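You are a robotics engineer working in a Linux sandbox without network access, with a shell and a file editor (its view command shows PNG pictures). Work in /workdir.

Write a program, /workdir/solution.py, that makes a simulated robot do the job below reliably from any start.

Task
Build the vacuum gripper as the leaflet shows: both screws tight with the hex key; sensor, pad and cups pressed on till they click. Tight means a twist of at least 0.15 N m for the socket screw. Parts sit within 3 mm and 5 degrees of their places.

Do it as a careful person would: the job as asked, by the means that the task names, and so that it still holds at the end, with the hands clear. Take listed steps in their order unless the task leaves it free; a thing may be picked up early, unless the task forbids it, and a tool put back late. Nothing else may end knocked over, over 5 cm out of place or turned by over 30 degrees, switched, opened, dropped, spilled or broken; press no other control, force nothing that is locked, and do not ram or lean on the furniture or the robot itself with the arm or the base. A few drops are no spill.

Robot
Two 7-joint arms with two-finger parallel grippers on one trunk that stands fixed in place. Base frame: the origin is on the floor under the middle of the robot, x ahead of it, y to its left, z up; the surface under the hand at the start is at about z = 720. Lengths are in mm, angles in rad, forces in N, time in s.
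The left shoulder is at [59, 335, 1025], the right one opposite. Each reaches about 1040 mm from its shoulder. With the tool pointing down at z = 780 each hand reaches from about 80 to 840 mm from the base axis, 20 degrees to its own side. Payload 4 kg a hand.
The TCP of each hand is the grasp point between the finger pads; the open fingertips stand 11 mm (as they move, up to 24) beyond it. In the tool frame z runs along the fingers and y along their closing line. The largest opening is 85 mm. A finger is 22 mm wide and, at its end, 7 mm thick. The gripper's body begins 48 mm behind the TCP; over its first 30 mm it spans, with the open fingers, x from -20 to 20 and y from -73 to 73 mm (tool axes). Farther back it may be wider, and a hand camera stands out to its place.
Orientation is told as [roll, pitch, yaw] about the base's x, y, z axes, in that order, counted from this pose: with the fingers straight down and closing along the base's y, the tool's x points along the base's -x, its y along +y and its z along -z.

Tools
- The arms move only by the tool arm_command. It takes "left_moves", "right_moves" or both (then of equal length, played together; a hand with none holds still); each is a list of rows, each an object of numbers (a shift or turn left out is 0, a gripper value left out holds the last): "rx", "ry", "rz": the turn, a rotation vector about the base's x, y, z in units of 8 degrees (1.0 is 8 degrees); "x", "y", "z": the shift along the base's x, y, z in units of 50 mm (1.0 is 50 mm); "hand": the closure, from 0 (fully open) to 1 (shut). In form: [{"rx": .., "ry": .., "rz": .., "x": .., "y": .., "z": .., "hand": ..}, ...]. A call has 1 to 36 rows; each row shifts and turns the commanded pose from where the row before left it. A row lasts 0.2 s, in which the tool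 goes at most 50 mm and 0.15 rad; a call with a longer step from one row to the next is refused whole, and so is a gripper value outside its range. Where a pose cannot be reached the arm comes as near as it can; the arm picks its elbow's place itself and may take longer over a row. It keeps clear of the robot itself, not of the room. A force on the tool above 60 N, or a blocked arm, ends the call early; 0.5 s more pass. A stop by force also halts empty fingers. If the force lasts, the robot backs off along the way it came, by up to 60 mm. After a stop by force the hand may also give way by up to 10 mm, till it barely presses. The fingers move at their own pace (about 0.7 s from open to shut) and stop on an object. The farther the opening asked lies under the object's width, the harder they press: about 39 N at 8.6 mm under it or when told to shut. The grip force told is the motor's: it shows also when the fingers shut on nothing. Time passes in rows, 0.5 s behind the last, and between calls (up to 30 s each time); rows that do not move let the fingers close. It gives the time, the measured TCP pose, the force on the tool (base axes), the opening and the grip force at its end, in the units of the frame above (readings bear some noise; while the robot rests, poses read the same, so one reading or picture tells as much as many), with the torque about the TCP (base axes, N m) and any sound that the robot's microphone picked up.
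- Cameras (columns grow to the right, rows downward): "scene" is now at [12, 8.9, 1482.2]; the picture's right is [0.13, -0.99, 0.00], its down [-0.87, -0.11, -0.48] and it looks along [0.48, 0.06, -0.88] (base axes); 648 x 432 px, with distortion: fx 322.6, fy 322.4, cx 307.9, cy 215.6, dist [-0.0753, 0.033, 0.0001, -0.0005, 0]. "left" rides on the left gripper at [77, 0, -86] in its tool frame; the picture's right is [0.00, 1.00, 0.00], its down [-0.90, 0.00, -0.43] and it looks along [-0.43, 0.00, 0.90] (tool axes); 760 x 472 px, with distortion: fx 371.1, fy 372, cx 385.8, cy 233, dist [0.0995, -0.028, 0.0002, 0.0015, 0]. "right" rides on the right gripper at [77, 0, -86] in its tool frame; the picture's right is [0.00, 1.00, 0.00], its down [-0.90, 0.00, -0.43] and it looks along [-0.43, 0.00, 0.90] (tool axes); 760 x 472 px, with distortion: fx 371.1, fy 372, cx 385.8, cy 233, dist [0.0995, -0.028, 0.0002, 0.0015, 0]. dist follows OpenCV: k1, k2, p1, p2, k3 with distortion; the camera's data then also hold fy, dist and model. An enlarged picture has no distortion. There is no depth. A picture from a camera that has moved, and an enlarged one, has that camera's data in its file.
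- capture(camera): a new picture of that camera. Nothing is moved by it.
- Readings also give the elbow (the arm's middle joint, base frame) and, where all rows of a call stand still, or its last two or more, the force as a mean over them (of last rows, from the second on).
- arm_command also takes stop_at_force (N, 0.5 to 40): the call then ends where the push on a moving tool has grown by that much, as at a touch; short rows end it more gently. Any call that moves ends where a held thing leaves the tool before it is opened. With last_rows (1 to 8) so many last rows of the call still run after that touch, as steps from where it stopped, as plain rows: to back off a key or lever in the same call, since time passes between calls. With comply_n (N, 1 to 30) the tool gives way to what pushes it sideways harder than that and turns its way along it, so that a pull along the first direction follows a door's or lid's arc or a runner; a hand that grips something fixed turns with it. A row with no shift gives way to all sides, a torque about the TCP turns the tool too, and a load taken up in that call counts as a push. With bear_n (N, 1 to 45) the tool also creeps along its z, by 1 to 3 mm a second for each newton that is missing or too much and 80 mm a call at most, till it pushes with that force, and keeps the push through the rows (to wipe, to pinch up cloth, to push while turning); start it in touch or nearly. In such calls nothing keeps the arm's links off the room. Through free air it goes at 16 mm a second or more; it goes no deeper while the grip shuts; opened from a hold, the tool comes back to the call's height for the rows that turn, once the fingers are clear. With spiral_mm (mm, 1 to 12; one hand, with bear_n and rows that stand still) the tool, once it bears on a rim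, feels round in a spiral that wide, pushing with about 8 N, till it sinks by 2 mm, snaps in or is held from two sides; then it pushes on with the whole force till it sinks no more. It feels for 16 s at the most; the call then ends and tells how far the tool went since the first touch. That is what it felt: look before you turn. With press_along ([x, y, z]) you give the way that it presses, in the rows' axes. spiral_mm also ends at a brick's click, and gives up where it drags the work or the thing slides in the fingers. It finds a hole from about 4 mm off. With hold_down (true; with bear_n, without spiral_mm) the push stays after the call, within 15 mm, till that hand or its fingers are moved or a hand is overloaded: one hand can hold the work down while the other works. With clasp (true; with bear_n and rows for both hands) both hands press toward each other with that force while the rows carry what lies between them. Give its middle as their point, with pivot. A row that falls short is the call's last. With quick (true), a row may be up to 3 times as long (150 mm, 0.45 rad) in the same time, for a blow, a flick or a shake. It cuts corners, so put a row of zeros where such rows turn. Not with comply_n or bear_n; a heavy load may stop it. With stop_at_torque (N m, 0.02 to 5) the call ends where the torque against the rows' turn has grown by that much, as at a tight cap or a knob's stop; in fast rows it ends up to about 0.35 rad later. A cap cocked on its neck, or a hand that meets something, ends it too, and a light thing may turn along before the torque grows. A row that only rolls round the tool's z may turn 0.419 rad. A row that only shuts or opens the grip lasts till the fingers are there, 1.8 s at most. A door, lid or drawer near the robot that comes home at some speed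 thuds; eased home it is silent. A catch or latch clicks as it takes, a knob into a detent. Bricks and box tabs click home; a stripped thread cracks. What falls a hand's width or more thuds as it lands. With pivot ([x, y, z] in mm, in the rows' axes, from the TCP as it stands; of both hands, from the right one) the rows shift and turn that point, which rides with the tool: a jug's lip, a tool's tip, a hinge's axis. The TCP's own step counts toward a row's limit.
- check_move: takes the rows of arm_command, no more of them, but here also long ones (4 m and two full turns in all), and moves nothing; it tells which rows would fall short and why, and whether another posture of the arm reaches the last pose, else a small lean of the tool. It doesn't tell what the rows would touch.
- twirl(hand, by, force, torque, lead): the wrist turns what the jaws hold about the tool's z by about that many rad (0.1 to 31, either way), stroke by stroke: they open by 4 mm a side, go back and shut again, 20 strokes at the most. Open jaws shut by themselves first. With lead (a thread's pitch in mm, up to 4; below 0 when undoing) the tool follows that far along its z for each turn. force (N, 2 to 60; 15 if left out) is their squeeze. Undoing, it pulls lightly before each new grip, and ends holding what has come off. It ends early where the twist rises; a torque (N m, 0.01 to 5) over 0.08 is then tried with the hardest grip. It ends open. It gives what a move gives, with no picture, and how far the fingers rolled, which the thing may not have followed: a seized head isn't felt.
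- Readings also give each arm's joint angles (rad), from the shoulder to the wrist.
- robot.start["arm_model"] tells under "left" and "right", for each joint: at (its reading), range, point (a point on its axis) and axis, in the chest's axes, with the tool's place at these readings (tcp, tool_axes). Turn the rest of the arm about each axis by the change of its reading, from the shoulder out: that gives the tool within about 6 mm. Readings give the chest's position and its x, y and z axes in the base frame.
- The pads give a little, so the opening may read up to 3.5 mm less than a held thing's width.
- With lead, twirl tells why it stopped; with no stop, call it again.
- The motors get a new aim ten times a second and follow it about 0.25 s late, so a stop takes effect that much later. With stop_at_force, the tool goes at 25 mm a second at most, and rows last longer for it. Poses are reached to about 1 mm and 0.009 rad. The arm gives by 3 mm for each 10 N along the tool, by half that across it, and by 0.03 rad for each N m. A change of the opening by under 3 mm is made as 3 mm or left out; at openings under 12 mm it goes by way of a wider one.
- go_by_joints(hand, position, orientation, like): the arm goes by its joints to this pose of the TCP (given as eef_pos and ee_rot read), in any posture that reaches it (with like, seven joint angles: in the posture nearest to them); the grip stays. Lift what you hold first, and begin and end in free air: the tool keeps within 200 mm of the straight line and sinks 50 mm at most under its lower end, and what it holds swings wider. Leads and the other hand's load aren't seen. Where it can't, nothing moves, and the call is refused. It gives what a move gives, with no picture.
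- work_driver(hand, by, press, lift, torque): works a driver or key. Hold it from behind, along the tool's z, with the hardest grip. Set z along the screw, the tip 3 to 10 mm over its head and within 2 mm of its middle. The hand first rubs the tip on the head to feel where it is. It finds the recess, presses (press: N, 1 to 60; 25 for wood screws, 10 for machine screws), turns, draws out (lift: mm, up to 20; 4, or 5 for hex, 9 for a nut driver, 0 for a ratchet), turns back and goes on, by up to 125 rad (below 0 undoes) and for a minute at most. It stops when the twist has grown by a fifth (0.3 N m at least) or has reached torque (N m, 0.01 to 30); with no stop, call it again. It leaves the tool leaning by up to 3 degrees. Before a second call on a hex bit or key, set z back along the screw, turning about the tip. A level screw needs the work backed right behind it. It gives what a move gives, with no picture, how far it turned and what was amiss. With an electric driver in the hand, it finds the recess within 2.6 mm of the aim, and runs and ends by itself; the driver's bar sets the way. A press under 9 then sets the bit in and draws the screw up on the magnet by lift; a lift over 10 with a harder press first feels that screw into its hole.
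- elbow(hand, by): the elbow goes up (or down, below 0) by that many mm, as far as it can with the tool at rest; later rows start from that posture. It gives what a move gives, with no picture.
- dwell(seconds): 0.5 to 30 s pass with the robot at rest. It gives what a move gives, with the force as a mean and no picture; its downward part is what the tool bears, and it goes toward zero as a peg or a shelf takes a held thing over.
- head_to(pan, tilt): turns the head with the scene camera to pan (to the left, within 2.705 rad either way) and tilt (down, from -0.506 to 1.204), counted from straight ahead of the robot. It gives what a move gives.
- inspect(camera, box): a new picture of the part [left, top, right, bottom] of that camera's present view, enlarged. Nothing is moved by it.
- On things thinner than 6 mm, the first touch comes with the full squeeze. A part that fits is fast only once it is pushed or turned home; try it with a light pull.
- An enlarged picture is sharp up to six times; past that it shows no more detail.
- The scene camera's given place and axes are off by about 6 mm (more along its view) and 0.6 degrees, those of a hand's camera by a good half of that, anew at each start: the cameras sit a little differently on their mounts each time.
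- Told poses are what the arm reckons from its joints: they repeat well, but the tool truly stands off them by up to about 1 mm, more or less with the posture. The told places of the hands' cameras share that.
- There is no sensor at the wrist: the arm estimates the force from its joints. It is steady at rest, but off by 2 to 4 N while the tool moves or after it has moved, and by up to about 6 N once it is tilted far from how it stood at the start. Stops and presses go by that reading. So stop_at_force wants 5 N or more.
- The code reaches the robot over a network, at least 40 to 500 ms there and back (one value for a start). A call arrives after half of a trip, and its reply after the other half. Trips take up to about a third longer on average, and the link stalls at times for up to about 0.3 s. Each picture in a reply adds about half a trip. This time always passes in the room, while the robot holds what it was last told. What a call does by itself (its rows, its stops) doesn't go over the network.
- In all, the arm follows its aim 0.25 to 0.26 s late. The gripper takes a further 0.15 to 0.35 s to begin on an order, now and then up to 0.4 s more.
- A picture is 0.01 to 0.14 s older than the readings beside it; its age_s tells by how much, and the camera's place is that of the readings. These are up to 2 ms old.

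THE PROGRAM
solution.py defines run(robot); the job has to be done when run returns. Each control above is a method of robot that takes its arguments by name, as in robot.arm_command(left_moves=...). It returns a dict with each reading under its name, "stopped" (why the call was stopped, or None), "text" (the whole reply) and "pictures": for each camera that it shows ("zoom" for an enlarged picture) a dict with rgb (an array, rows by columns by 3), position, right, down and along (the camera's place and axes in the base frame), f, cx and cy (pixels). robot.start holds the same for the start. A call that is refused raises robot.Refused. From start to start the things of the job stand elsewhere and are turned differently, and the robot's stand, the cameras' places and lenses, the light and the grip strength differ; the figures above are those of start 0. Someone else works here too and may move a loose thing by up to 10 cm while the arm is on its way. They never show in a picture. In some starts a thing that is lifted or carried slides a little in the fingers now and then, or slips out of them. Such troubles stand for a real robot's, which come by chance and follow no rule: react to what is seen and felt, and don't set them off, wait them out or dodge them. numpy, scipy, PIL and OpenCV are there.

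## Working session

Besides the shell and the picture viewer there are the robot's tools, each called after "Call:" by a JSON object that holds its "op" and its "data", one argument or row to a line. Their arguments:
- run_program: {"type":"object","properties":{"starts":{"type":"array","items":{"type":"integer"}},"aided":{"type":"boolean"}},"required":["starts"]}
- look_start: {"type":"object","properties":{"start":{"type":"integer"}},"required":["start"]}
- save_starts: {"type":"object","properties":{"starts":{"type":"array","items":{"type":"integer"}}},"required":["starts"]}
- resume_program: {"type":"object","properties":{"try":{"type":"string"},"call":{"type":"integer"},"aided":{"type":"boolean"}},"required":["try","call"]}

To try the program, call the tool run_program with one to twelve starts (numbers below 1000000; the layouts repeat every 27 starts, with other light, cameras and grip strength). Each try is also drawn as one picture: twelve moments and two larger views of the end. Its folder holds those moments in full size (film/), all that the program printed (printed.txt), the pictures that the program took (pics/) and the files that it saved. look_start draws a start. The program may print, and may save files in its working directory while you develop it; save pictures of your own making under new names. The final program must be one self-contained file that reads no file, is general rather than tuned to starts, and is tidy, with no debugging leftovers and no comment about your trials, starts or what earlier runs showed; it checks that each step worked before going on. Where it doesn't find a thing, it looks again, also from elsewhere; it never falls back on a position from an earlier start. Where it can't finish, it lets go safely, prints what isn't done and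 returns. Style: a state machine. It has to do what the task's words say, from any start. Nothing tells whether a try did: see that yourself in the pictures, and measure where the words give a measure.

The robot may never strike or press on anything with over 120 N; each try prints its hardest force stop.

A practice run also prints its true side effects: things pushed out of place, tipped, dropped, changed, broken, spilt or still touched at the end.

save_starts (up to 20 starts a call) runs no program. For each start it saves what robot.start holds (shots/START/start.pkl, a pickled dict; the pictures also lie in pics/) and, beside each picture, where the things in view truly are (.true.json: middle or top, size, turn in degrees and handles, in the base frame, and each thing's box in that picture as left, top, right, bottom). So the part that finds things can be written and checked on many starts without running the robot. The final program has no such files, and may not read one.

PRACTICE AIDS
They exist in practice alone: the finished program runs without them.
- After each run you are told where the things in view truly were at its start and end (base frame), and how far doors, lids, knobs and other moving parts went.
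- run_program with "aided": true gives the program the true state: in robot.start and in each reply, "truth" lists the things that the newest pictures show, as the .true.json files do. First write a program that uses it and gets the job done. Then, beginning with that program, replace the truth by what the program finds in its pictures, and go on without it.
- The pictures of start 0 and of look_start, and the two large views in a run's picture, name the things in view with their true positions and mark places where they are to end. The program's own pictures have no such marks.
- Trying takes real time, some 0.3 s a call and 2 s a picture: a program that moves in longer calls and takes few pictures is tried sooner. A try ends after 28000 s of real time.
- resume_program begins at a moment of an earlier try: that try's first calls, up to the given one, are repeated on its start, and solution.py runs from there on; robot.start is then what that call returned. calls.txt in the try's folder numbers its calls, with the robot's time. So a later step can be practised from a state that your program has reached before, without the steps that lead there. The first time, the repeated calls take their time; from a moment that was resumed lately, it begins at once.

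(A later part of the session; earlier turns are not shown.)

Call:
{"op": "run_program", "data": {
  "starts": [0,1,4,8,11,12,13,15,16,18,20,22],
  "aided": true
}}

```text
start 0: the program ran to its end; ended at 2696 s after 1429 calls; force stops 0; side effects: none; picture: runs/029_start0/film.png
truly, at the start (base frame, mm): flange gasket middle [588.0, -221.0, 736.0], turned -91.0 degrees; gripper plate middle [477.0, -8.0, 741.0], turned 65.0 degrees; stem spring middle [499.0, 257.0, 728.0], turned 112.0 degrees; guide collar middle [550.0, 173.0, 731.0], turned 105.0 degrees; stem spring middle [665.0, 169.0, 734.0], turned 101.0 degrees; guide collar middle [702.0, -39.0, 729.0], turned -108.0 degrees; stem spring middle [480.0, 126.0, 728.0], turned -118.0 degrees; guide collar middle [767.0, 6.0, 725.0], turned -18.0 degrees; stem spring middle [750.0, -45.0, 728.0], turned -100.0 degrees; guide collar middle [596.0, 125.0, 731.0], turned 41.0 degrees; lifting pad middle [666.0, 230.0, 739.0], turned -60.0 degrees; cell sensor middle [568.0, 305.0, 728.0], turned 64.0 degrees; socket screw middle [667.0, -264.0, 731.0], turned 57.0 degrees; socket screw middle [579.0, -389.0, 725.0], turned 104.0 degrees; suction cup middle [761.0, -107.0, 729.0], turned 57.0 degrees; suction cup middle [679.0, 324.0, 729.0], turned 121.0 degrees
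truly, at the end (base frame, mm): flange gasket middle [645.0, -30.0, 767.0], turned -90.0 degrees; gripper plate middle [645.0, -32.0, 790.0], turned -90.0 degrees; stem spring middle [596.0, 19.0, 785.0], turned 94.0 degrees; guide collar middle [696.0, 20.0, 798.0], turned 29.0 degrees; stem spring middle [696.0, 20.0, 785.0], turned 141.0 degrees; guide collar middle [696.0, -80.0, 798.0], turned -52.0 degrees; stem spring middle [695.0, -81.0, 785.0], turned -139.0 degrees; stem spring middle [595.0, -81.0, 785.0], turned 94.0 degrees; guide collar middle [596.0, -81.0, 798.0], turned 41.0 degrees; lifting pad middle [645.0, -31.0, 803.0], turned -85.0 degrees; cell sensor middle [645.0, -84.0, 782.0], turned -32.0 degrees; socket screw middle [624.0, -30.0, 770.0], turned -54.0 degrees; suction cup middle [595.0, -81.0, 813.0], turned -103.0 degrees; suction cup middle [695.0, -81.0, 813.0], turned -146.0 degrees; suction cup middle [695.0, 19.0, 813.0], turned 119.0 degrees; suction cup middle [595.0, 19.0, 813.0], turned -137.0 degrees
calls 1429 sim 2696 real 3962 cpu 306 MB 215
drops 10 troubles 3 [1429] The gripper is built.

start 1: the program ran to its end; ended at 3867 s after 1935 calls; force stops 0; side effects: none; picture: runs/029_start1/film.png
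truly, at the start (base frame, mm): flange gasket middle [534.0, -188.0, 736.0], turned -92.0 degrees; gripper plate middle [467.0, -116.0, 748.0], turned 65.0 degrees; stem spring middle [632.0, -56.0, 728.0], turned -10.0 degrees; guide collar middle [534.0, 397.0, 725.0], turned -84.0 degrees; stem spring middle [611.0, 154.0, 734.0], turned -121.0 degrees; guide collar middle [604.0, -114.0, 731.0], turned -179.0 degrees; stem spring middle [390.0, 140.0, 728.0], turned -28.0 degrees; guide collar middle [459.0, 47.0, 725.0], turned -109.0 degrees; stem spring middle [701.0, 202.0, 734.0], turned 84.0 degrees; guide collar middle [678.0, 299.0, 731.0], turned -101.0 degrees; lifting pad middle [698.0, -9.0, 733.0], turned 159.0 degrees; cell sensor middle [670.0, 69.0, 728.0], turned 39.0 degrees; socket screw middle [500.0, -306.0, 725.0], turned 115.0 degrees; socket screw middle [647.0, -89.0, 725.0], turned 62.0 degrees; suction cup middle [609.0, 398.0, 729.0], turned -134.0 degrees; suction cup middle [479.0, 95.0, 729.0], turned 130.0 degrees
truly, at the end (base frame, mm): flange gasket middle [595.0, 20.0, 767.0], turned -90.0 degrees; gripper plate middle [595.0, 18.0, 790.0], turned -90.0 degrees; stem spring middle [645.0, 70.0, 785.0], turned -68.0 degrees; guide collar middle [645.0, -30.0, 798.0], turned -127.0 degrees; stem spring middle [545.0, -30.0, 785.0], turned 140.0 degrees; guide collar middle [545.0, -30.0, 798.0], turned -92.0 degrees; stem spring middle [545.0, 69.0, 785.0], turned -23.0 degrees; guide collar middle [545.0, 70.0, 798.0], turned -119.0 degrees; stem spring middle [645.0, -30.0, 785.0], turned 33.0 degrees; guide collar middle [644.0, 70.0, 798.0], turned -164.0 degrees; lifting pad middle [595.0, 20.0, 803.0], turned 128.0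 degrees; cell sensor middle [595.0, -33.0, 782.0], turned -65.0 degrees; socket screw middle [574.0, 20.0, 770.0], turned 126.0 degrees; socket screw middle [616.0, 20.0, 770.0], turned -42.0 degrees; suction cup middle [545.0, 70.0, 813.0], turned -163.0 degrees; suction cup middle [645.0, 70.0, 813.0], turned 140.0 degrees
calls 1935 sim 3866 real 5472 cpu 751 MB 328
drops 10 troubles 2 [1935] The gripper is built.

start 4: the program ran to its end; ended at 2627 s after 1444 calls; force stops 0; side effects: none; picture: runs/029_start4/film.png
truly, at the start (base frame, mm): flange gasket middle [523.0, -237.0, 736.0], turned -91.0 degrees; gripper plate middle [648.0, -232.0, 755.0], turned -93.0 degrees; stem spring middle [663.0, 162.0, 734.0], turned 97.0 degrees; guide collar middle [655.0, 9.0, 728.0], turned 89.0 degrees; stem spring middle [507.0, 41.0, 728.0], turned -97.0 degrees; guide collar middle [708.0, 32.0, 725.0], turned -91.0 degrees; stem spring middle [550.0, -57.0, 736.0], turned -124.0 degrees; guide collar middle [506.0, -88.0, 725.0], turned -61.0 degrees; stem spring middle [425.0, 27.0, 728.0], turned -61.0 degrees; guide collar middle [442.0, 68.0, 725.0], turned -62.0 degrees; lifting pad middle [704.0, 309.0, 737.0], turned 149.0 degrees; cell sensor middle [595.0, 339.0, 728.0], turned -150.0 degrees; socket screw middle [449.0, -320.0, 725.0], turned 172.0 degrees; socket screw middle [628.0, -356.0, 725.0], turned 144.0 degrees; suction cup middle [377.0, 74.0, 729.0], turned 13.0 degrees; suction cup middle [477.0, -14.0, 729.0], turned -84.0 degrees
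truly, at the end (base frame, mm): flange gasket middle [595.0, -29.0, 767.0], turned -90.0 degrees; gripper plate middle [595.0, -32.0, 790.0], turned -90.0 degrees; stem spring middle [645.0, 19.0, 785.0], turned 114.0 degrees; guide collar middle [644.0, -80.0, 798.0], turned -17.0 degrees; stem spring middle [545.0, -80.0, 785.0], turned -11.0 degrees; guide collar middle [545.0, -80.0, 798.0], turned 43.0 degrees; stem spring middle [544.0, 20.0, 785.0], turned -151.0 degrees; guide collar middle [545.0, 20.0, 798.0], turned -126.0 degrees; stem spring middle [645.0, -80.0, 785.0], turned -100.0 degrees; guide collar middle [645.0, 20.0, 798.0], turned -43.0 degrees; lifting pad middle [595.0, -30.0, 803.0], turned 34.0 degrees; cell sensor middle [595.0, -83.0, 782.0], turned 105.0 degrees; socket screw middle [574.0, -30.0, 770.0], turned -105.0 degrees; socket screw middle [616.0, -30.0, 770.0], turned 70.0 degrees; suction cup middle [645.0, -80.0, 813.0], turned -17.0 degrees; suction cup middle [544.0, 19.0, 813.0], turned -142.0 degrees
calls 1444 sim 2627 real 4086 cpu 380 MB 267
drops 10 troubles 1 [1444] The gripper is built.

start 8: the program ran to its end; ended at 3516 s after 1893 calls; force stops 0; side effects: none; picture: runs/029_start8/film.png
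truly, at the start (base frame, mm): flange gasket middle [525.0, -230.0, 736.0], turned -90.0 degrees; gripper plate middle [616.0, -146.0, 746.0], turned -169.0 degrees; stem spring middle [452.0, 225.0, 728.0], turned -57.0 degrees; guide collar middle [707.0, 23.0, 725.0], turned 120.0 degrees; stem spring middle [524.0, 338.0, 728.0], turned -52.0 degrees; guide collar middle [359.0, 71.0, 725.0], turned -31.0 degrees; stem spring middle [513.0, -81.0, 728.0], turned 0.0 degrees; guide collar middle [670.0, 254.0, 731.0], turned 108.0 degrees; stem spring middle [406.0, -160.0, 728.0], turned 64.0 degrees; guide collar middle [431.0, -41.0, 725.0], turned 177.0 degrees; lifting pad middle [496.0, -19.0, 733.0], turned 76.0 degrees; cell sensor middle [498.0, 56.0, 728.0], turned 71.0 degrees; socket screw middle [662.0, -303.0, 729.0], turned -55.0 degrees; socket screw middle [512.0, -299.0, 729.0], turned -135.0 degrees; suction cup middle [664.0, 103.0, 735.0], turned 103.0 degrees; suction cup middle [526.0, 120.0, 735.0], turned 161.0 degrees
truly, at the end (base frame, mm): flange gasket middle [595.0, -30.0, 767.0], turned -90.0 degrees; gripper plate middle [595.0, -32.0, 790.0], turned -91.0 degrees; stem spring middle [544.0, -80.0, 785.0], turned 34.0 degrees; guide collar middle [544.0, -79.0, 798.0], turned 74.0 degrees; stem spring middle [645.0, -81.0, 785.0], turned -10.0 degrees; guide collar middle [644.0, -80.0, 798.0], turned -83.0 degrees; stem spring middle [546.0, 21.0, 785.0], turned 64.0 degrees; guide collar middle [646.0, 20.0, 798.0], turned 99.0 degrees; stem spring middle [645.0, 19.0, 785.0], turned 66.0 degrees; guide collar middle [546.0, 21.0, 798.0], turned -139.0 degrees; lifting pad middle [595.0, -30.0, 803.0], turned 35.0 degrees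; cell sensor middle [594.0, -83.0, 782.0], turned 176.0 degrees; socket screw middle [616.0, -30.0, 770.0], turned 69.0 degrees; socket screw middle [574.0, -30.0, 770.0], turned -58.0 degrees; suction cup middle [546.0, 21.0, 813.0], turned 102.0 degrees; suction cup middle [544.0, -79.0, 813.0], turned -106.0 degrees
calls 1893 sim 3516 real 5119 cpu 537 MB 343
drops 10 troubles 10 [1893] The gripper is built.

start 11: the program ran to its end; ended at 3042 s after 1747 calls; force stops 0; side effects: none; picture: runs/029_start11/film.png
truly, at the start (base frame, mm): flange gasket middle [630.0, -275.0, 736.0], turned -104.0 degrees; gripper plate middle [515.0, -88.0, 745.0], turned -54.0 degrees; stem spring middle [825.0, 275.0, 728.0], turned 86.0 degrees; guide collar middle [443.0, 253.0, 725.0], turned 5.0 degrees; stem spring middle [712.0, 176.0, 734.0], turned 13.0 degrees; guide collar middle [733.0, -37.0, 725.0], turned -113.0 degrees; stem spring middle [782.0, -4.0, 728.0], turned 9.0 degrees; guide collar middle [719.0, 307.0, 725.0], turned -148.0 degrees; stem spring middle [476.0, 37.0, 728.0], turned 88.0 degrees; guide collar middle [495.0, 79.0, 725.0], turned 64.0 degrees; lifting pad middle [640.0, 112.0, 739.0], turned 5.0 degrees; cell sensor middle [743.0, -142.0, 728.0], turned -137.0 degrees; socket screw middle [720.0, -263.0, 736.0], turned 89.0 degrees; socket screw middle [710.0, -430.0, 725.0], turned -1.0 degrees; suction cup middle [404.0, 65.0, 729.0], turned -112.0 degrees; suction cup middle [634.0, 24.0, 729.0], turned -102.0 degrees
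truly, at the end (base frame, mm): flange gasket middle [646.0, -80.0, 767.0], turned -90.0 degrees; gripper plate middle [645.0, -82.0, 790.0], turned -90.0 degrees; stem spring middle [595.0, -31.0, 785.0], turned 47.0 degrees; guide collar middle [695.0, -130.0, 798.0], turned -33.0 degrees; stem spring middle [694.0, -30.0, 785.0], turned -5.0 degrees; guide collar middle [594.0, -31.0, 798.0], turned -106.0 degrees; stem spring middle [595.0, -130.0, 785.0], turned -83.0 degrees; guide collar middle [695.0, -30.0, 798.0], turned -176.0 degrees; stem spring middle [695.0, -130.0, 785.0], turned 37.0 degrees; guide collar middle [595.0, -131.0, 798.0], turned 118.0 degrees; lifting pad middle [645.0, -80.0, 803.0], turned -2.0 degrees; cell sensor middle [645.0, -133.0, 782.0], turned -58.0 degrees; socket screw middle [666.0, -80.0, 770.0], turned 123.0 degrees; suction cup middle [694.0, -30.0, 813.0], turned 179.0 degrees; suction cup middle [594.0, -31.0, 813.0], turned -4.0 degrees; suction cup middle [695.0, -130.0, 813.0], turned -124.0 degrees
calls 1747 sim 3042 real 4433 cpu 379 MB 329
drops 9 troubles 5 [1747] The gripper is built.

start 12: the program ran to its end; ended at 2504 s after 1354 calls; force stops 0; side effects: none; picture: runs/029_start12/film.png
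truly, at the start (base frame, mm): flange gasket middle [528.0, -283.0, 736.0], turned -100.0 degrees; gripper plate middle [654.0, -280.0, 755.0], turned -92.0 degrees; stem spring middle [632.0, 84.0, 734.0], turned -68.0 degrees; guide collar middle [648.0, 178.0, 731.0], turned 100.0 degrees; stem spring middle [589.0, 275.0, 728.0], turned 81.0 degrees; guide collar middle [636.0, 125.0, 731.0], turned -171.0 degrees; stem spring middle [448.0, 267.0, 728.0], turned -42.0 degrees; guide collar middle [556.0, 120.0, 731.0], turned 84.0 degrees; stem spring middle [541.0, -180.0, 728.0], turned -41.0 degrees; guide collar middle [475.0, 212.0, 725.0], turned -20.0 degrees; lifting pad middle [476.0, -78.0, 733.0], turned -110.0 degrees; cell sensor middle [427.0, 131.0, 728.0], turned 36.0 degrees; socket screw middle [464.0, -170.0, 725.0], turned 166.0 degrees; socket screw middle [611.0, -412.0, 725.0], turned -21.0 degrees; suction cup middle [582.0, -187.0, 729.0], turned -100.0 degrees; suction cup middle [444.0, 61.0, 729.0], turned 62.0 degrees
truly, at the end (base frame, mm): flange gasket middle [595.0, -80.0, 767.0], turned -91.0 degrees; gripper plate middle [595.0, -82.0, 790.0], turned -90.0 degrees; stem spring middle [545.0, -131.0, 785.0], turned 46.0 degrees; guide collar middle [644.0, -30.0, 798.0], turned 34.0 degrees; stem spring middle [645.0, -130.0, 785.0], turned -5.0 degrees; guide collar middle [546.0, -130.0, 798.0], turned -140.0 degrees; stem spring middle [545.0, -31.0, 785.0], turned -71.0 degrees; guide collar middle [544.0, -31.0, 798.0], turned -175.0 degrees; stem spring middle [645.0, -29.0, 785.0], turned -47.0 degrees; guide collar middle [646.0, -130.0, 798.0], turned 62.0 degrees; lifting pad middle [595.0, -80.0, 803.0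], turned -133.0 degrees; cell sensor middle [596.0, -133.0, 782.0], turned -157.0 degrees; socket screw middle [616.0, -80.0, 770.0], turned -26.0 degrees; socket screw middle [574.0, -80.0, 770.0], turned 146.0 degrees; suction cup middle [546.0, -131.0, 813.0], turned 180.0 degrees; suction cup middle [645.0, -30.0, 813.0], turned -78.0 degrees
calls 1354 sim 2504 real 3815 cpu 327 MB 211
drops 9 troubles 3 [1354] The gripper is built.

start 13: the program ran to its end; ended at 2677 s after 1438 calls; force stops 0; side effects: none; picture: runs/029_start13/film.png
truly, at the start (base frame, mm): flange gasket middle [521.0, -174.0, 736.0], turned -85.0 degrees; gripper plate middle [642.0, -186.0, 755.0], turned -88.0 degrees; stem spring middle [827.0, 297.0, 728.0], turned -169.0 degrees; guide collar middle [537.0, 256.0, 731.0], turned 17.0 degrees; stem spring middle [520.0, 117.0, 727.0], turned -10.0 degrees; guide collar middle [715.0, -54.0, 725.0], turned 7.0 degrees; stem spring middle [608.0, 187.0, 734.0], turned 136.0 degrees; guide collar middle [627.0, 146.0, 731.0], turned -97.0 degrees; stem spring middle [444.0, 185.0, 728.0], turned 10.0 degrees; guide collar middle [719.0, 201.0, 725.0], turned 68.0 degrees; lifting pad middle [506.0, -3.0, 733.0], turned 28.0 degrees; cell sensor middle [571.0, 122.0, 728.0], turned -13.0 degrees; socket screw middle [671.0, -309.0, 725.0], turned 142.0 degrees; socket screw middle [607.0, -47.0, 729.0], turned -120.0 degrees; suction cup middle [700.0, -2.0, 729.0], turned 106.0 degrees; suction cup middle [717.0, 101.0, 729.0], turned 125.0 degrees
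truly, at the end (base frame, mm): flange gasket middle [595.0, 20.0, 767.0], turned -90.0 degrees; gripper plate middle [595.0, 18.0, 790.0], turned -90.0 degrees; stem spring middle [646.0, -29.0, 785.0], turned 138.0 degrees; guide collar middle [646.0, -29.0, 798.0], turned -10.0 degrees; stem spring middle [545.0, 70.0, 785.0], turned 169.0 degrees; guide collar middle [545.0, 70.0, 798.0], turned -92.0 degrees; stem spring middle [546.0, -30.0, 785.0], turned 120.0 degrees; guide collar middle [546.0, -30.0, 798.0], turned 56.0 degrees; stem spring middle [646.0, 70.0, 785.0], turned 43.0 degrees; guide collar middle [646.0, 71.0, 798.0], turned 60.0 degrees; lifting pad middle [595.0, 20.0, 803.0], turned 62.0 degrees; cell sensor middle [596.0, -33.0, 782.0], turned -14.0 degrees; socket screw middle [574.0, 20.0, 770.0], turned -145.0 degrees; socket screw middle [616.0, 20.0, 770.0], turned -57.0 degrees; suction cup middle [646.0, -29.0, 813.0], turned 84.0 degrees; suction cup middle [645.0, 71.0, 813.0], turned 163.0 degrees
calls 1438 sim 2677 real 4371 cpu 451 MB 316
drops 10 troubles 1 [1438] The gripper is built.

start 15: the program ran to its end; ended at 2952 s after 1552 calls; force stops 0; side effects: none; picture: runs/029_start15/film.png
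truly, at the start (base frame, mm): flange gasket middle [522.0, -272.0, 736.0], turned -88.0 degrees; gripper plate middle [666.0, -330.0, 750.0], turned 95.0 degrees; stem spring middle [488.0, -170.0, 728.0], turned 115.0 degrees; guide collar middle [705.0, -27.0, 725.0], turned -133.0 degrees; stem spring middle [790.0, 250.0, 728.0], turned -135.0 degrees; guide collar middle [505.0, 114.0, 731.0], turned -85.0 degrees; stem spring middle [625.0, 87.0, 734.0], turned -161.0 degrees; guide collar middle [448.0, 176.0, 725.0], turned 167.0 degrees; stem spring middle [395.0, -153.0, 728.0], turned -104.0 degrees; guide collar middle [412.0, -118.0, 725.0], turned -27.0 degrees; lifting pad middle [496.0, -54.0, 733.0], turned -157.0 degrees; cell sensor middle [756.0, 210.0, 728.0], turned -15.0 degrees; socket screw middle [627.0, -442.0, 725.0], turned -91.0 degrees; socket screw middle [519.0, -354.0, 728.0], turned -31.0 degrees; suction cup middle [684.0, -89.0, 729.0], turned -8.0 degrees; suction cup middle [725.0, 309.0, 729.0], turned -25.0 degrees
truly, at the end (base frame, mm): flange gasket middle [595.0, -80.0, 767.0], turned -91.0 degrees; gripper plate middle [595.0, -83.0, 790.0], turned -90.0 degrees; stem spring middle [645.0, -31.0, 785.0], turned 129.0 degrees; guide collar middle [545.0, -30.0, 798.0], turned -164.0 degrees; stem spring middle [545.0, -31.0, 785.0], turned -160.0 degrees; guide collar middle [545.0, -131.0, 798.0], turned 151.0 degrees; stem spring middle [545.0, -131.0, 785.0], turned -163.0 degrees; guide collar middle [645.0, -130.0, 798.0], turned 127.0 degrees; stem spring middle [645.0, -131.0, 785.0], turned -108.0 degrees; guide collar middle [646.0, -31.0, 798.0], turned -15.0 degrees; lifting pad middle [595.0, -81.0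, 803.0], turned -169.0 degrees; cell sensor middle [595.0, -134.0, 782.0], turned 71.0 degrees; socket screw middle [616.0, -80.0, 770.0], turned 15.0 degrees; socket screw middle [574.0, -80.0, 770.0], turned -138.0 degrees; suction cup middle [645.0, -131.0, 813.0], turned 17.0 degrees; suction cup middle [645.0, -31.0, 813.0], turned -57.0 degrees
calls 1552 sim 2952 real 4499 cpu 485 MB 239
drops 9 troubles 4 [1552] The gripper is built.

start 16: the program ran to its end; ended at 2883 s after 1605 calls; force stops 0; side effects: none; picture: runs/029_start16/film.png
truly, at the start (base frame, mm): flange gasket middle [575.0, -280.0, 736.0], turned -90.0 degrees; gripper plate middle [673.0, -198.0, 746.0], turned 4.0 degrees; stem spring middle [420.0, 69.0, 728.0], turned -149.0 degrees; guide collar middle [441.0, 2.0, 725.0], turned -164.0 degrees; stem spring middle [566.0, 252.0, 728.0], turned -14.0 degrees; guide collar middle [749.0, 309.0, 725.0], turned 94.0 degrees; stem spring middle [768.0, -168.0, 728.0], turned -64.0 degrees; guide collar middle [476.0, 111.0, 725.0], turned 82.0 degrees; stem spring middle [550.0, -175.0, 728.0], turned -79.0 degrees; guide collar middle [751.0, 21.0, 725.0], turned 41.0 degrees; lifting pad middle [744.0, -83.0, 733.0], turned 112.0 degrees; cell sensor middle [654.0, 192.0, 734.0], turned 37.0 degrees; socket screw middle [561.0, -498.0, 725.0], turned -15.0 degrees; socket screw middle [696.0, -313.0, 734.0], turned -32.0 degrees; suction cup middle [475.0, 187.0, 729.0], turned 62.0 degrees; suction cup middle [717.0, 117.0, 735.0], turned -92.0 degrees
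truly, at the end (base frame, mm): flange gasket middle [645.0, -80.0, 767.0], turned -90.0 degrees; gripper plate middle [645.0, -82.0, 790.0], turned -89.0 degrees; stem spring middle [696.0, -129.0, 785.0], turned 177.0 degrees; guide collar middle [594.0, -31.0, 798.0], turned 148.0 degrees; stem spring middle [595.0, -31.0, 785.0], turned 30.0 degrees; stem spring middle [595.0, -131.0, 785.0], turned -13.0 degrees; guide collar middle [694.0, -30.0, 798.0], turned 55.0 degrees; stem spring middle [695.0, -29.0, 785.0], turned -113.0 degrees; guide collar middle [596.0, -131.0, 798.0], turned 121.0 degrees; lifting pad middle [645.0, -80.0, 803.0], turned 141.0 degrees; cell sensor middle [646.0, -133.0, 782.0], turned 150.0 degrees; socket screw middle [666.0, -80.0, 770.0], turned -122.0 degrees; suction cup middle [596.0, -131.0, 813.0], turned -122.0 degrees; suction cup middle [594.0, -31.0, 813.0], turned -49.0 degrees; suction cup middle [696.0, -129.0, 813.0], turned -136.0 degrees; suction cup middle [694.0, -29.0, 813.0], turned 165.0 degrees
calls 1605 sim 2883 real 4330 cpu 390 MB 296
drops 10 troubles 5 [1605] The gripper is built.

start 18: the program ran to its end; ended at 3222 s after 1427 calls; force stops 0; side effects: none; picture: runs/029_start18/film.png
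truly, at the start (base frame, mm): flange gasket middle [566.0, -236.0, 733.0], turned -88.0 degrees; gripper plate middle [687.0, -335.0, 745.0], turned 171.0 degrees; stem spring middle [419.0, -70.0, 728.0], turned -38.0 degrees; guide collar middle [458.0, 201.0, 725.0], turned -166.0 degrees; stem spring middle [682.0, 31.0, 728.0], turned -91.0 degrees; guide collar middle [483.0, 74.0, 725.0], turned 69.0 degrees; stem spring middle [593.0, 63.0, 728.0], turned 50.0 degrees; guide collar middle [717.0, 330.0, 725.0], turned 154.0 degrees; stem spring middle [701.0, 167.0, 734.0], turned 60.0 degrees; guide collar middle [392.0, -25.0, 725.0], turned 26.0 degrees; lifting pad middle [451.0, 311.0, 733.0], turned -3.0 degrees; cell sensor middle [646.0, 347.0, 728.0], turned -36.0 degrees; socket screw middle [561.0, -159.0, 729.0], turned 122.0 degrees; socket screw middle [683.0, -230.0, 731.0], turned -83.0 degrees; suction cup middle [507.0, -17.0, 729.0], turned 44.0 degrees; suction cup middle [589.0, 330.0, 729.0], turned -114.0 degrees
truly, at the end (base frame, mm): flange gasket middle [595.0, -30.0, 767.0], turned -90.0 degrees; gripper plate middle [595.0, -32.0, 790.0], turned -90.0 degrees; stem spring middle [646.0, -79.0, 785.0], turned -52.0 degrees; guide collar middle [644.0, 21.0, 798.0], turned -163.0 degrees; stem spring middle [545.0, -80.0, 785.0], turned -159.0 degrees; guide collar middle [544.0, 20.0, 798.0], turned -6.0 degrees; stem spring middle [645.0, 20.0, 785.0], turned 11.0 degrees; guide collar middle [645.0, -80.0, 798.0], turned 131.0 degrees; stem spring middle [545.0, 20.0, 785.0], turned -4.0 degrees; guide collar middle [546.0, -81.0, 798.0], turned -159.0 degrees; lifting pad middle [595.0, -30.0, 803.0], turned -80.0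 degrees; cell sensor middle [595.0, -83.0, 782.0], turned -122.0 degrees; socket screw middle [616.0, -30.0, 770.0], turned -5.0 degrees; socket screw middle [574.0, -30.0, 770.0], turned 15.0 degrees; suction cup middle [544.0, 19.0, 813.0], turned -101.0 degrees; suction cup middle [645.0, -80.0, 813.0], turned -115.0 degrees
calls 1427 sim 3222 real 4578 cpu 461 MB 252
drops 9 troubles 7 [1427] The gripper is built.

start 20: the program ran to its end; ended at 2467 s after 1338 calls; force stops 0; side effects: none; picture: runs/029_start20/film.png
truly, at the start (base frame, mm): flange gasket middle [639.0, -139.0, 733.0], turned -77.0 degrees; gripper plate middle [495.0, 62.0, 741.0], turned -46.0 degrees; stem spring middle [654.0, 301.0, 734.0], turned 54.0 degrees; guide collar middle [767.0, 46.0, 725.0], turned 3.0 degrees; stem spring middle [660.0, 213.0, 734.0], turned 24.0 degrees; guide collar middle [726.0, 135.0, 725.0], turned -113.0 degrees; stem spring middle [759.0, 95.0, 728.0], turned 38.0 degrees; guide collar middle [659.0, -56.0, 729.0], turned -31.0 degrees; stem spring middle [720.0, 265.0, 734.0], turned -115.0 degrees; guide collar middle [454.0, 256.0, 725.0], turned -44.0 degrees; lifting pad middle [452.0, 339.0, 733.0], turned 97.0 degrees; cell sensor middle [522.0, 404.0, 728.0], turned -42.0 degrees; socket screw middle [739.0, -282.0, 725.0], turned 23.0 degrees; socket screw middle [554.0, -219.0, 725.0], turned -33.0 degrees; suction cup middle [618.0, 433.0, 729.0], turned -40.0 degrees; suction cup middle [759.0, -30.0, 729.0], turned 111.0 degrees
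truly, at the end (base frame, mm): flange gasket middle [645.0, 69.0, 767.0], turned -89.0 degrees; gripper plate middle [645.0, 68.0, 790.0], turned -90.0 degrees; stem spring middle [594.0, 120.0, 785.0], turned 0.0 degrees; guide collar middle [595.0, 20.0, 798.0], turned -47.0 degrees; stem spring middle [695.0, 121.0, 785.0], turned 26.0 degrees; guide collar middle [595.0, 120.0, 798.0], turned -169.0 degrees; stem spring middle [595.0, 19.0, 785.0], turned 154.0 degrees; guide collar middle [694.0, 121.0, 798.0], turned 128.0 degrees; stem spring middle [695.0, 21.0, 785.0], turned -88.0 degrees; guide collar middle [695.0, 21.0, 798.0], turned -71.0 degrees; lifting pad middle [645.0, 70.0, 803.0], turned 115.0 degrees; cell sensor middle [645.0, 17.0, 782.0], turned 119.0 degrees; socket screw middle [624.0, 70.0, 770.0], turned -49.0 degrees; socket screw middle [666.0, 70.0, 770.0], turned -114.0 degrees; suction cup middle [695.0, 121.0, 813.0], turned -64.0 degrees; suction cup middle [595.0, 120.0, 813.0], turned 32.0 degrees
calls 1338 sim 2467 real 3739 cpu 307 MB 200
drops 9 troubles 0 [1338] The gripper is built.

start 22: the program ran to its end; ended at 2797 s after 1210 calls; force stops 0; side effects: none; picture: runs/029_start22/film.png
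truly, at the start (base frame, mm): flange gasket middle [529.0, -232.0, 736.0], turned -86.0 degrees; gripper plate middle [669.0, -216.0, 754.0], turned -168.0 degrees; stem spring middle [405.0, 152.0, 728.0], turned 8.0 degrees; guide collar middle [451.0, -115.0, 725.0], turned 31.0 degrees; stem spring middle [684.0, 209.0, 734.0], turned -100.0 degrees; guide collar middle [515.0, 39.0, 725.0], turned 28.0 degrees; stem spring middle [546.0, 0.0, 736.0], turned -19.0 degrees; guide collar middle [531.0, -115.0, 725.0], turned -75.0 degrees; stem spring middle [704.0, 40.0, 728.0], turned -3.0 degrees; guide collar middle [476.0, 336.0, 725.0], turned -168.0 degrees; lifting pad middle [661.0, 374.0, 733.0], turned -6.0 degrees; cell sensor middle [737.0, 269.0, 728.0], turned -149.0 degrees; socket screw middle [667.0, -59.0, 725.0], turned -65.0 degrees; socket screw middle [531.0, -190.0, 739.0], turned 70.0 degrees; suction cup middle [626.0, 183.0, 735.0], turned -139.0 degrees; suction cup middle [634.0, 117.0, 735.0], turned 108.0 degrees
truly, at the end (base frame, mm): flange gasket middle [595.0, -30.0, 767.0], turned -89.0 degrees; gripper plate middle [595.0, -32.0, 790.0], turned -90.0 degrees; stem spring middle [646.0, -80.0, 785.0], turned -38.0 degrees; guide collar middle [451.0, -115.0, 725.0], turned 31.0 degrees; stem spring middle [645.0, 20.0, 785.0], turned -82.0 degrees; guide collar middle [515.0, 39.0, 725.0], turned 28.0 degrees; stem spring middle [561.0, -11.0, 735.0], turned -114.0 degrees; guide collar middle [531.0, -115.0, 725.0], turned -75.0 degrees; stem spring middle [760.0, -151.0, 728.0], turned -20.0 degrees; guide collar middle [476.0, 336.0, 725.0], turned -168.0 degrees; lifting pad middle [595.0, -30.0, 803.0], turned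 -50.0 degrees; cell sensor middle [596.0, -83.0, 782.0], turned 176.0 degrees; socket screw middle [616.0, -30.0, 770.0], turned 35.0 degrees; socket screw middle [574.0, -30.0, 770.0], turned -28.0 degrees; suction cup middle [626.0, 183.0, 735.0], turned -139.0 degrees; suction cup middle [634.0, 117.0, 735.0], turned 108.0 degrees
calls 1210 sim 2797 real 4422 cpu 894 MB 269
drops 6 troubles 23 [1210] Not done: spring at (-50, 50), spring at (-50, -50), collar at (50, 50), collar at (50, -50), collar at (-50,
```

```bash
cd /workdir && cp solution_027.py solution.py; rm -rf src_029; cp -r src src_029; grep -E "PRINT|DROP|no place" runs/029_start22/log.txt | sed -E 's/ +/ /g' | cut -c1-150 | head -50
```

```text
 328 522.8 DROP gasket <561.7 -18.2 862.9 t164@-89 y-90> row 14/16
 329 523.9 PRINT insert: forced drop of gasket
 379 667.2 DROP gasket <580.7 -6.6 841.0 t174@-33 y21> row 8/12
 380 668.3 PRINT insert: forced drop of gasket
 464 882.2 PRINT pick: the spring is not seen where it was
 483 923.7 DROP plate <616.2 -80.9 839.1 t178@178 y39> row 9/13
 484 925.3 PRINT insert: forced drop of plate
 516 986.7 PRINT pick: the screw is not seen where it was
 575 1082.1 DROP leaflet screw <747.0 13.6 795.4 t156@-25 y-18>
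 576 1083.3 PRINT insert: forced drop of screw
 595 1121.1 PRINT pick: the fingers did not get the screw
 610 1145.3 PRINT pick: the fingers did not get the screw
 625 1171.1 PRINT pick: the fingers did not get the screw
 641 1197.2 PRINT pick: the fingers did not get the screw
 852 1926.7 PRINT pick: the sensor is not seen where it was
 908 2016.8 DROP leaflet sensor <747.2 27.5 792.3 t160@-24 y-83>
 909 2018.0 PRINT insert: forced drop of sensor
1063 2233.0 DROP leaflet spring <756.1 -153.0 780.5 t169@14 y2>
1064 2234.2 PRINT insert: forced drop of spring
1118 2314.8 PRINT push: the spring cannot be got at
1125 2348.1 PRINT push: the spring cannot be got at
1131 2377.6 PRINT push: the spring cannot be got at
1137 2406.7 PRINT push: the spring cannot be got at
1143 2438.3 PRINT push: the spring cannot be got at
1149 2469.1 PRINT push: the spring cannot be got at
1155 2499.5 PRINT push: the spring cannot be got at
1161 2530.4 PRINT push: the spring cannot be got at
1167 2561.7 PRINT push: the spring cannot be got at
1173 2593.3 PRINT push: the spring cannot be got at
1179 2623.0 PRINT push: the spring cannot be got at
1185 2652.9 PRINT push: the spring cannot be got at
1191 2681.7 PRINT push: the spring cannot be got at
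1197 2712.5 PRINT push: the spring cannot be got at
1203 2742.7 PRINT push: the spring cannot be got at
1209 2770.7 PRINT push: the spring cannot be got at
1210 2797.4 PRINT Not done: spring at (-50, 50), spring at (-50, -50), collar at (50, 50), collar at (50, -50), collar at (-50, 50), collar at (-50, -
```

```bash
cd /workdir && for k in 0 1 4 8 11 12 13 15 16 18 20; do echo "== $k: $(grep -c 'DROP leaflet' runs/029_start$k/log.txt) leaflet drops, $(grep -c ' push [LR] ' runs/029_start$k/log.txt) pushes"; grep -E "PRINT" runs/029_start$k/log.txt | grep -v -E "forced drop|is built" | sed -E 's/ +/ /g; s/^ ?([0-9]+) [0-9.]+ PRINT/\1/' | cut -c1-110; done
```

```text
== 0: 6 leaflet drops, 0 pushes
600 tighten: the key has slid in the fingers
608 return_key: the fingers have closed further on the part
1143 insert: the fingers have closed further on the part
1282 lay_down: the fingers have closed further on the part
== 1: 7 leaflet drops, 0 pushes
1133 tighten: the key has slid in the fingers
1684 pick: something is in the way of the fingers at the collar
== 4: 7 leaflet drops, 0 pushes
1129 pick: the cup is not seen where it was
== 8: 7 leaflet drops, 0 pushes
625 pick: the fingers have closed further on the part
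643 pick: the fingers did not get the screw
703 tighten: the fingers have closed further on the part
745 tighten: the fingers have closed further on the part
957 tighten: the key has slid in the fingers
1168 pick: something is in the way of the fingers at the spring
1397 pick: the fingers did not get the collar
1737 pick: something is in the way of the fingers at the cup
1750 pick: something is in the way of the fingers at the cup
1763 pick: something is in the way of the fingers at the cup
== 11: 7 leaflet drops, 0 pushes
615 fetch_key: the fingers have closed further on the part
666 tighten: the key has slid in the fingers
702 tighten: the fingers have closed further on the part
721 pick: something is in the way of the fingers at the key
925 return_key: the key does not go into its place
== 12: 6 leaflet drops, 0 pushes
358 pick: the fingers have closed further on the part
396 insert: the fingers have closed further on the part
659 insert: the fingers have closed further on the part
914 insert: the fingers have closed further on the part
== 13: 7 leaflet drops, 2 pushes
320 insert: the fingers have closed further on the part
745 pick: the cup is not seen where it was
== 15: 7 leaflet drops, 0 pushes
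593 check: the screw at (-21, 0) does not sit right
980 pick: the collar is not seen where it was
1119 pick: something is in the way of the fingers at the collar
1466 pick: something is in the way of the fingers at the cup
== 16: 7 leaflet drops, 0 pushes
388 lay_down: the cup cannot be put there as it lies in the fingers
404 pick: the gasket is not seen where it was
1056 insert: the fingers have closed further on the part
1109 pick: something is in the way of the fingers at the collar
1299 insert: the fingers have closed further on the part
== 18: 7 leaflet drops, 1 pushes
1197 push: the cup cannot be got at
1212 lay_down: the fingers have closed further on the part
1286 pick: something is in the way of the fingers at the cup
1299 pick: something is in the way of the fingers at the cup
1312 pick: something is in the way of the fingers at the cup
1325 pick: something is in the way of the fingers at the cup
1352 pick: something is in the way of the fingers at the cup
== 20: 7 leaflet drops, 0 pushes
```

```bash
cd /workdir && grep -E "will_be_shut_in|spring" runs/029_start22/log.txt | awk '$1>=370 && $1<=515' | sed -E 's/ +/ /g' | cut -c1-200 | head -50; echo; ./lg 029_start22 1063 1119 200 | grep -v refit | head -50
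```

```text
 461 862.6 will_be_shut_in key[ 574. -450.7 803.2] -> False 
 461 862.6 will_be_shut_in pad[662. 373.1 733.5] -> False 
 461 862.6 will_be_shut_in sensor[737.7 268.5 728.6] -> False 
 461 862.6 will_be_shut_in screw[667.1 -59.7 725.5] -> False cpu3.2
 461 862.6 will_be_shut_in screw[ 530.2 -191. 739.4] -> False 
 461 862.6 will_be_shut_in collar[ 530.8 -116.4 725. ] -> False cpu1.5
 461 862.6 will_be_shut_in collar[514.9 37.6 725. ] -> False cpu1.2
 461 862.6 will_be_shut_in collar[ 450.6 -116.1 725. ] -> False 
 461 862.6 will_be_shut_in collar[476.8 335.5 725. ] -> False 
 461 862.6 will_be_shut_in cup[634.9 116.9 735.4] -> False 
 461 862.6 will_be_shut_in cup[440. 14.7 729.4] -> False 
 461 862.6 will_be_shut_in cup[434.4 89.8 729.4] -> False 
 461 862.6 will_be_shut_in cup[626.7 182.2 735.4] -> False 
 461 862.6 plan [left right] spring[547.2 -1.6 736. ] [] -> [3.73 (right at <547.2 -1.6 728.0 t0@0 y-164> tool <539.5 -3.8 754.4 t180@0 y16> w14 way1) (right at <345.9 69.5 720.2 t0@0 y-120> tool <341
 461 862.6 plan [left right] spring[547.2 -1.6 736. ] [] -> [inf None None] cpu7.7
 461 862.6 will_be_shut_in spring[547.2 -1.6 736. ] -> True cpu9.1
 461 862.6 plan [left right] spring[547.2 -1.6 736. ] [] -> [4.16 (left at <547.2 -1.6 728.0 t0@0 y-179> tool <544.0 -1.6 756.7 t171@1 y1> w14 way1) (left at <365.7 -70.5 720.2 t0@0 y165> tool <362.5 
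 461 862.6 pick L spring[547.2 -1.6 736. ] (left at <547.2 -1.6 728.0 t0@0 y-179> tool <544.0 -1.6 756.7 t171@1 y1> w14 way1)
 464 882.2 refit spring 0.06 moved [ 1.4 -0.6 -0. ] turned0.0 err[-12.3 8.8 1. ] tilt90
 464 882.2 !! pick Trouble the spring is not seen where it was
 464 882.2 !! pick Trouble the spring is not seen where it was
 464 882.2 PRINT pick: the spring is not seen where it was
 464 882.2 make_sure spring[547.2 -1.6 736. ]
 470 888.7 recognise spring [v467 v470] [547.2 -1.6 736. ] -> <568.4 -16.5 735.0 t90@152 y62> 0.71
 470 888.7 locate L spring [547.2 -1.6 736. ] spring[547.2 -1.6 736. ] -> <568.4 -16.5 735.0 t90@152 y62> err[ 0.3 -1.8 0. ] tilt90 
 470 888.7 will_be_shut_in key[ 574. -450.7 803.2] -> False 
 470 888.7 will_be_shut_in pad[662. 373.1 733.5] -> False 
 470 888.7 will_be_shut_in sensor[737.7 268.5 728.6] -> False 
 470 888.7 will_be_shut_in screw[667.1 -59.7 725.5] -> False cpu2.9
 470 888.7 will_be_shut_in screw[ 530.2 -191. 739.4] -> False 
 470 888.7 will_be_shut_in collar[ 530.8 -116.4 725. ] -> False cpu1.3
 470 888.7 will_be_shut_in collar[514.9 37.6 725. ] -> False cpu1.3
 470 888.7 will_be_shut_in collar[ 450.6 -116.1 725. ] -> False 
 470 888.7 will_be_shut_in collar[476.8 335.5 725. ] -> False 
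 470 888.7 will_be_shut_in cup[634.9 116.9 735.4] -> False 
 470 888.7 will_be_shut_in cup[440. 14.7 729.4] -> False 
 470 888.7 will_be_shut_in cup[434.4 89.8 729.4] -> False 
 470 888.7 will_be_shut_in cup[626.7 182.2 735.4] -> False 
 470 888.7 plan [left right] spring[561.3 -12.8 735. ] [] -> [inf None None] cpu1.3
 470 888.7 plan [left right] spring[561.3 -12.8 735. ] [] -> [inf None None] cpu1.8
 470 888.7 will_be_shut_in spring[561.3 -12.8 735. ] -> False cpu3.0
 470 888.7 will_be_shut_in spring[406.2 151.8 728. ] -> False 
 470 888.7 plan [left right] spring[705.6 39.3 728. ] [] -> [3.39 (left at <705.6 39.3 720.0 t0@0 y149> tool <702.8 41.0 748.7 t171@-31 y-31> w14 way1) (left at <365.7 -70.5 720.2 t0@0 y165> tool <362
 470 888.7 plan [left right] spring[705.6 39.3 728. ] [] -> [3.42 (left at <705.6 39.3 720.0 t0@0 y179> tool <702.3 39.3 748.7 t171@-1 y-1> w14 way1) (left at <365.7 -70.5 720.2 t0@0 y165> tool <362.5
 470 888.7 will_be_shut_in spring[705.6 39.3 728. ] -> False cpu1.2
 470 888.7 will_be_shut_in spring[684.5 208.4 734. ] -> False 
 493 934.2 will_be_shut_in key[ 574. -450.7 803.2] -> False 
 493 934.2 will_be_shut_in pad[662. 373.1 733.5] -> False 
 493 934.2 will_be_shut_in sensor[737.7 268.5 728.6] -> False 
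 493 934.2 will_be_shut_in screw[667.1 -59.7 725.5] -> False cpu2.6

1063 2233.0 DROP leaflet spring <756.1 -153.0 780.5 t169@14 y2>
1064 2234.2 set_width right 5.00 -> None op5.6 gf0.1 F[-1.2 0.7 0.8] 
1064 2234.2 PRINT insert: forced drop of spring
1065 2235.2 still_holds R -> False op5.6 gf0.1 
1066 2236.6 set_width right 23.00 -> None op22.9 gf0.2 F[-1.1 0.8 0.8] 
1067 2238.0 make_sure spring[ 759.8 -152. 732. ]
1073 2245.4 locate R spring [ 759.8 -152. 732. ] spring[ 759.8 -152. 732. ] -> <759.4 -152.7 720.0 t0@-83 y-0> err[-0.6 -1.7 0. ] tilt0 
1073 2245.4 plan spring[561.3 -12.8 735. ] list6 -> [inf None None] cpu2.1
1073 2245.4 plan spring[684.5 208.4 734. ] list6 -> [3.29 (left at <684.5 208.4 726.0 t0@0 y122> tool <684.5 208.4 752.4 t180@0 y-58> w14 way1) (left at <644.4 18.4 780.8 t0@0 y165> tool <644.4 18.4 8
1073 2245.4 pick 
1078 2258.7 feel left <684.4 209.2 752.3 t180@0 y-58> -> -0.46 at[685. 207.9 751.8] F[-0.5 0.8 1.3] op22.9 
1079 2259.7 settle left <684.4 209.2 752.3 t180@0 y-58> 0.70 -> None off[-0.6 0.1 0.2] 
1080 2260.8 set_width left 5.00 -> None op14.0 gf22.2 F[0. 1.1 1.1] 
1082 2263.2 insert 
1082 2263.2 insert L spring at (50, 50)
1084 2267.1 still_holds L -> True op14.0 gf21.6 
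1085 2267.1 measure_grip L -> 0.45 <0.5 -0.2 26.8 t179@-1 y180> spring[645.6 19.4 840. ] op14.00 err[ 0.6 -0.6 -0. ] tilt1 
1087 2268.9 feel left <644.9 20.1 841.1 t179@-42 y-42> -> 0.05 at[644.6 19.9 841.1] F[-1. 0.2 0.9] op14.0 
1090 2271.8 settle left <644.9 20.1 841.1 t179@-42 y-42> 0.35 -> None off[-0.2 0.4 0.3] 
1091 2273.8 feel left <644.9 20.1 807.7 t179@-42 y-42> step=5 -> -0.95 at[644.4 20.2 806.7] F[-0.9 0.1 1.3] op14.0 
1091 2273.8 lower L <644.9 20.1 807.7 t179@-42 y-42> 29.40 -> True 
1092 2274.9 set_width left 23.00 -> None op23.2 gf0.1 F[-0.6 -0.1 1.4] 
1093 2276.1 check 
1095 2277.1 fasten 
1095 2277.1 plan spring[561.3 -12.8 735. ] list6 -> [inf None None] cpu1.9
1095 2277.1 plan spring[ 759.4 -152.7 728. ] list6 -> [inf None None] cpu2.0
1095 2277.1 plan spring[406.2 151.8 728. ] list6 -> [3.09 (right at <406.2 151.8 720.0 t0@0 y-131> tool <406.2 151.8 746.4 t180@0 y49> w14 way1) (right at <644.2 -81.6 780.8 t0@0 y-165> tool <644.2 -8
1095 2277.1 pick 
1100 2292.9 feel right <405.2 150.3 746.3 t180@0 y49> -> -0.01 at[404.4 150.8 746.3] F[-0.6 -1.2 0.7] op23.2 
1103 2295.7 settle right <405.2 150.3 746.3 t180@0 y49> 0.70 -> None off[-0.7 0.3 -0.6] 
1104 2296.9 set_width right 5.00 -> None op14.0 gf26.7 F[-0.9 0. 0.3] 
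1106 2299.3 insert 
1106 2299.3 insert R spring at (50, -50)
1108 2304.9 still_holds R -> True op14.0 gf26.8 
1109 2304.9 measure_grip R -> 0.43 <0.4 0.2 26.0 t179@1 y-180> spring[644. -81.9 840.2] op14.00 err[-1. -0.9 0.2] tilt0 
1111 2306.8 feel right <644.5 -80.6 840.2 t179@-7 y0> -> -0.15 at[644.8 -80.2 840.1] F[-1.1 0.6 2. ] op14.0 
1113 2308.7 settle right <644.5 -80.6 840.2 t179@-7 y0> 0.35 -> None off[ 0. -0.1 -0. ] 
1114 2310.6 feel right <644.5 -80.6 806.8 t179@-7 y0> step=5 -> 0.10 at[644.6 -81. 806.9] F[-1. 0.7 2.9] op14.0 
1114 2310.6 lower R <644.5 -80.6 806.8 t179@-7 y0> 29.40 -> True 
1115 2311.8 set_width right 23.00 -> None op23.2 gf0.1 F[-0.8 0.6 3.1] 
1116 2313.7 check 
1118 2314.8 fasten 
1118 2314.8 plan spring[561.3 -12.8 735. ] list6 -> [inf None None] cpu1.8
1118 2314.8 plan spring[ 759.4 -152.7 728. ] list6 -> [inf None None] cpu1.5
1118 2314.8 unblock spring[561.3 -12.8 735. ] list6
1118 2314.8 plan spring[561.3 -12.8 735. ] list6 [collar[514.9 37.6 725. ]] -> [inf None None] cpu2.2
1118 2314.8 push 
1118 2314.8 plan_push [left right] spring[561.3 -12.8 735. ] -> None cpu10.5
1118 2314.8 PRINT push: the spring cannot be got at
1118 2314.8 make_sure spring[561.3 -12.8 735. ]
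```

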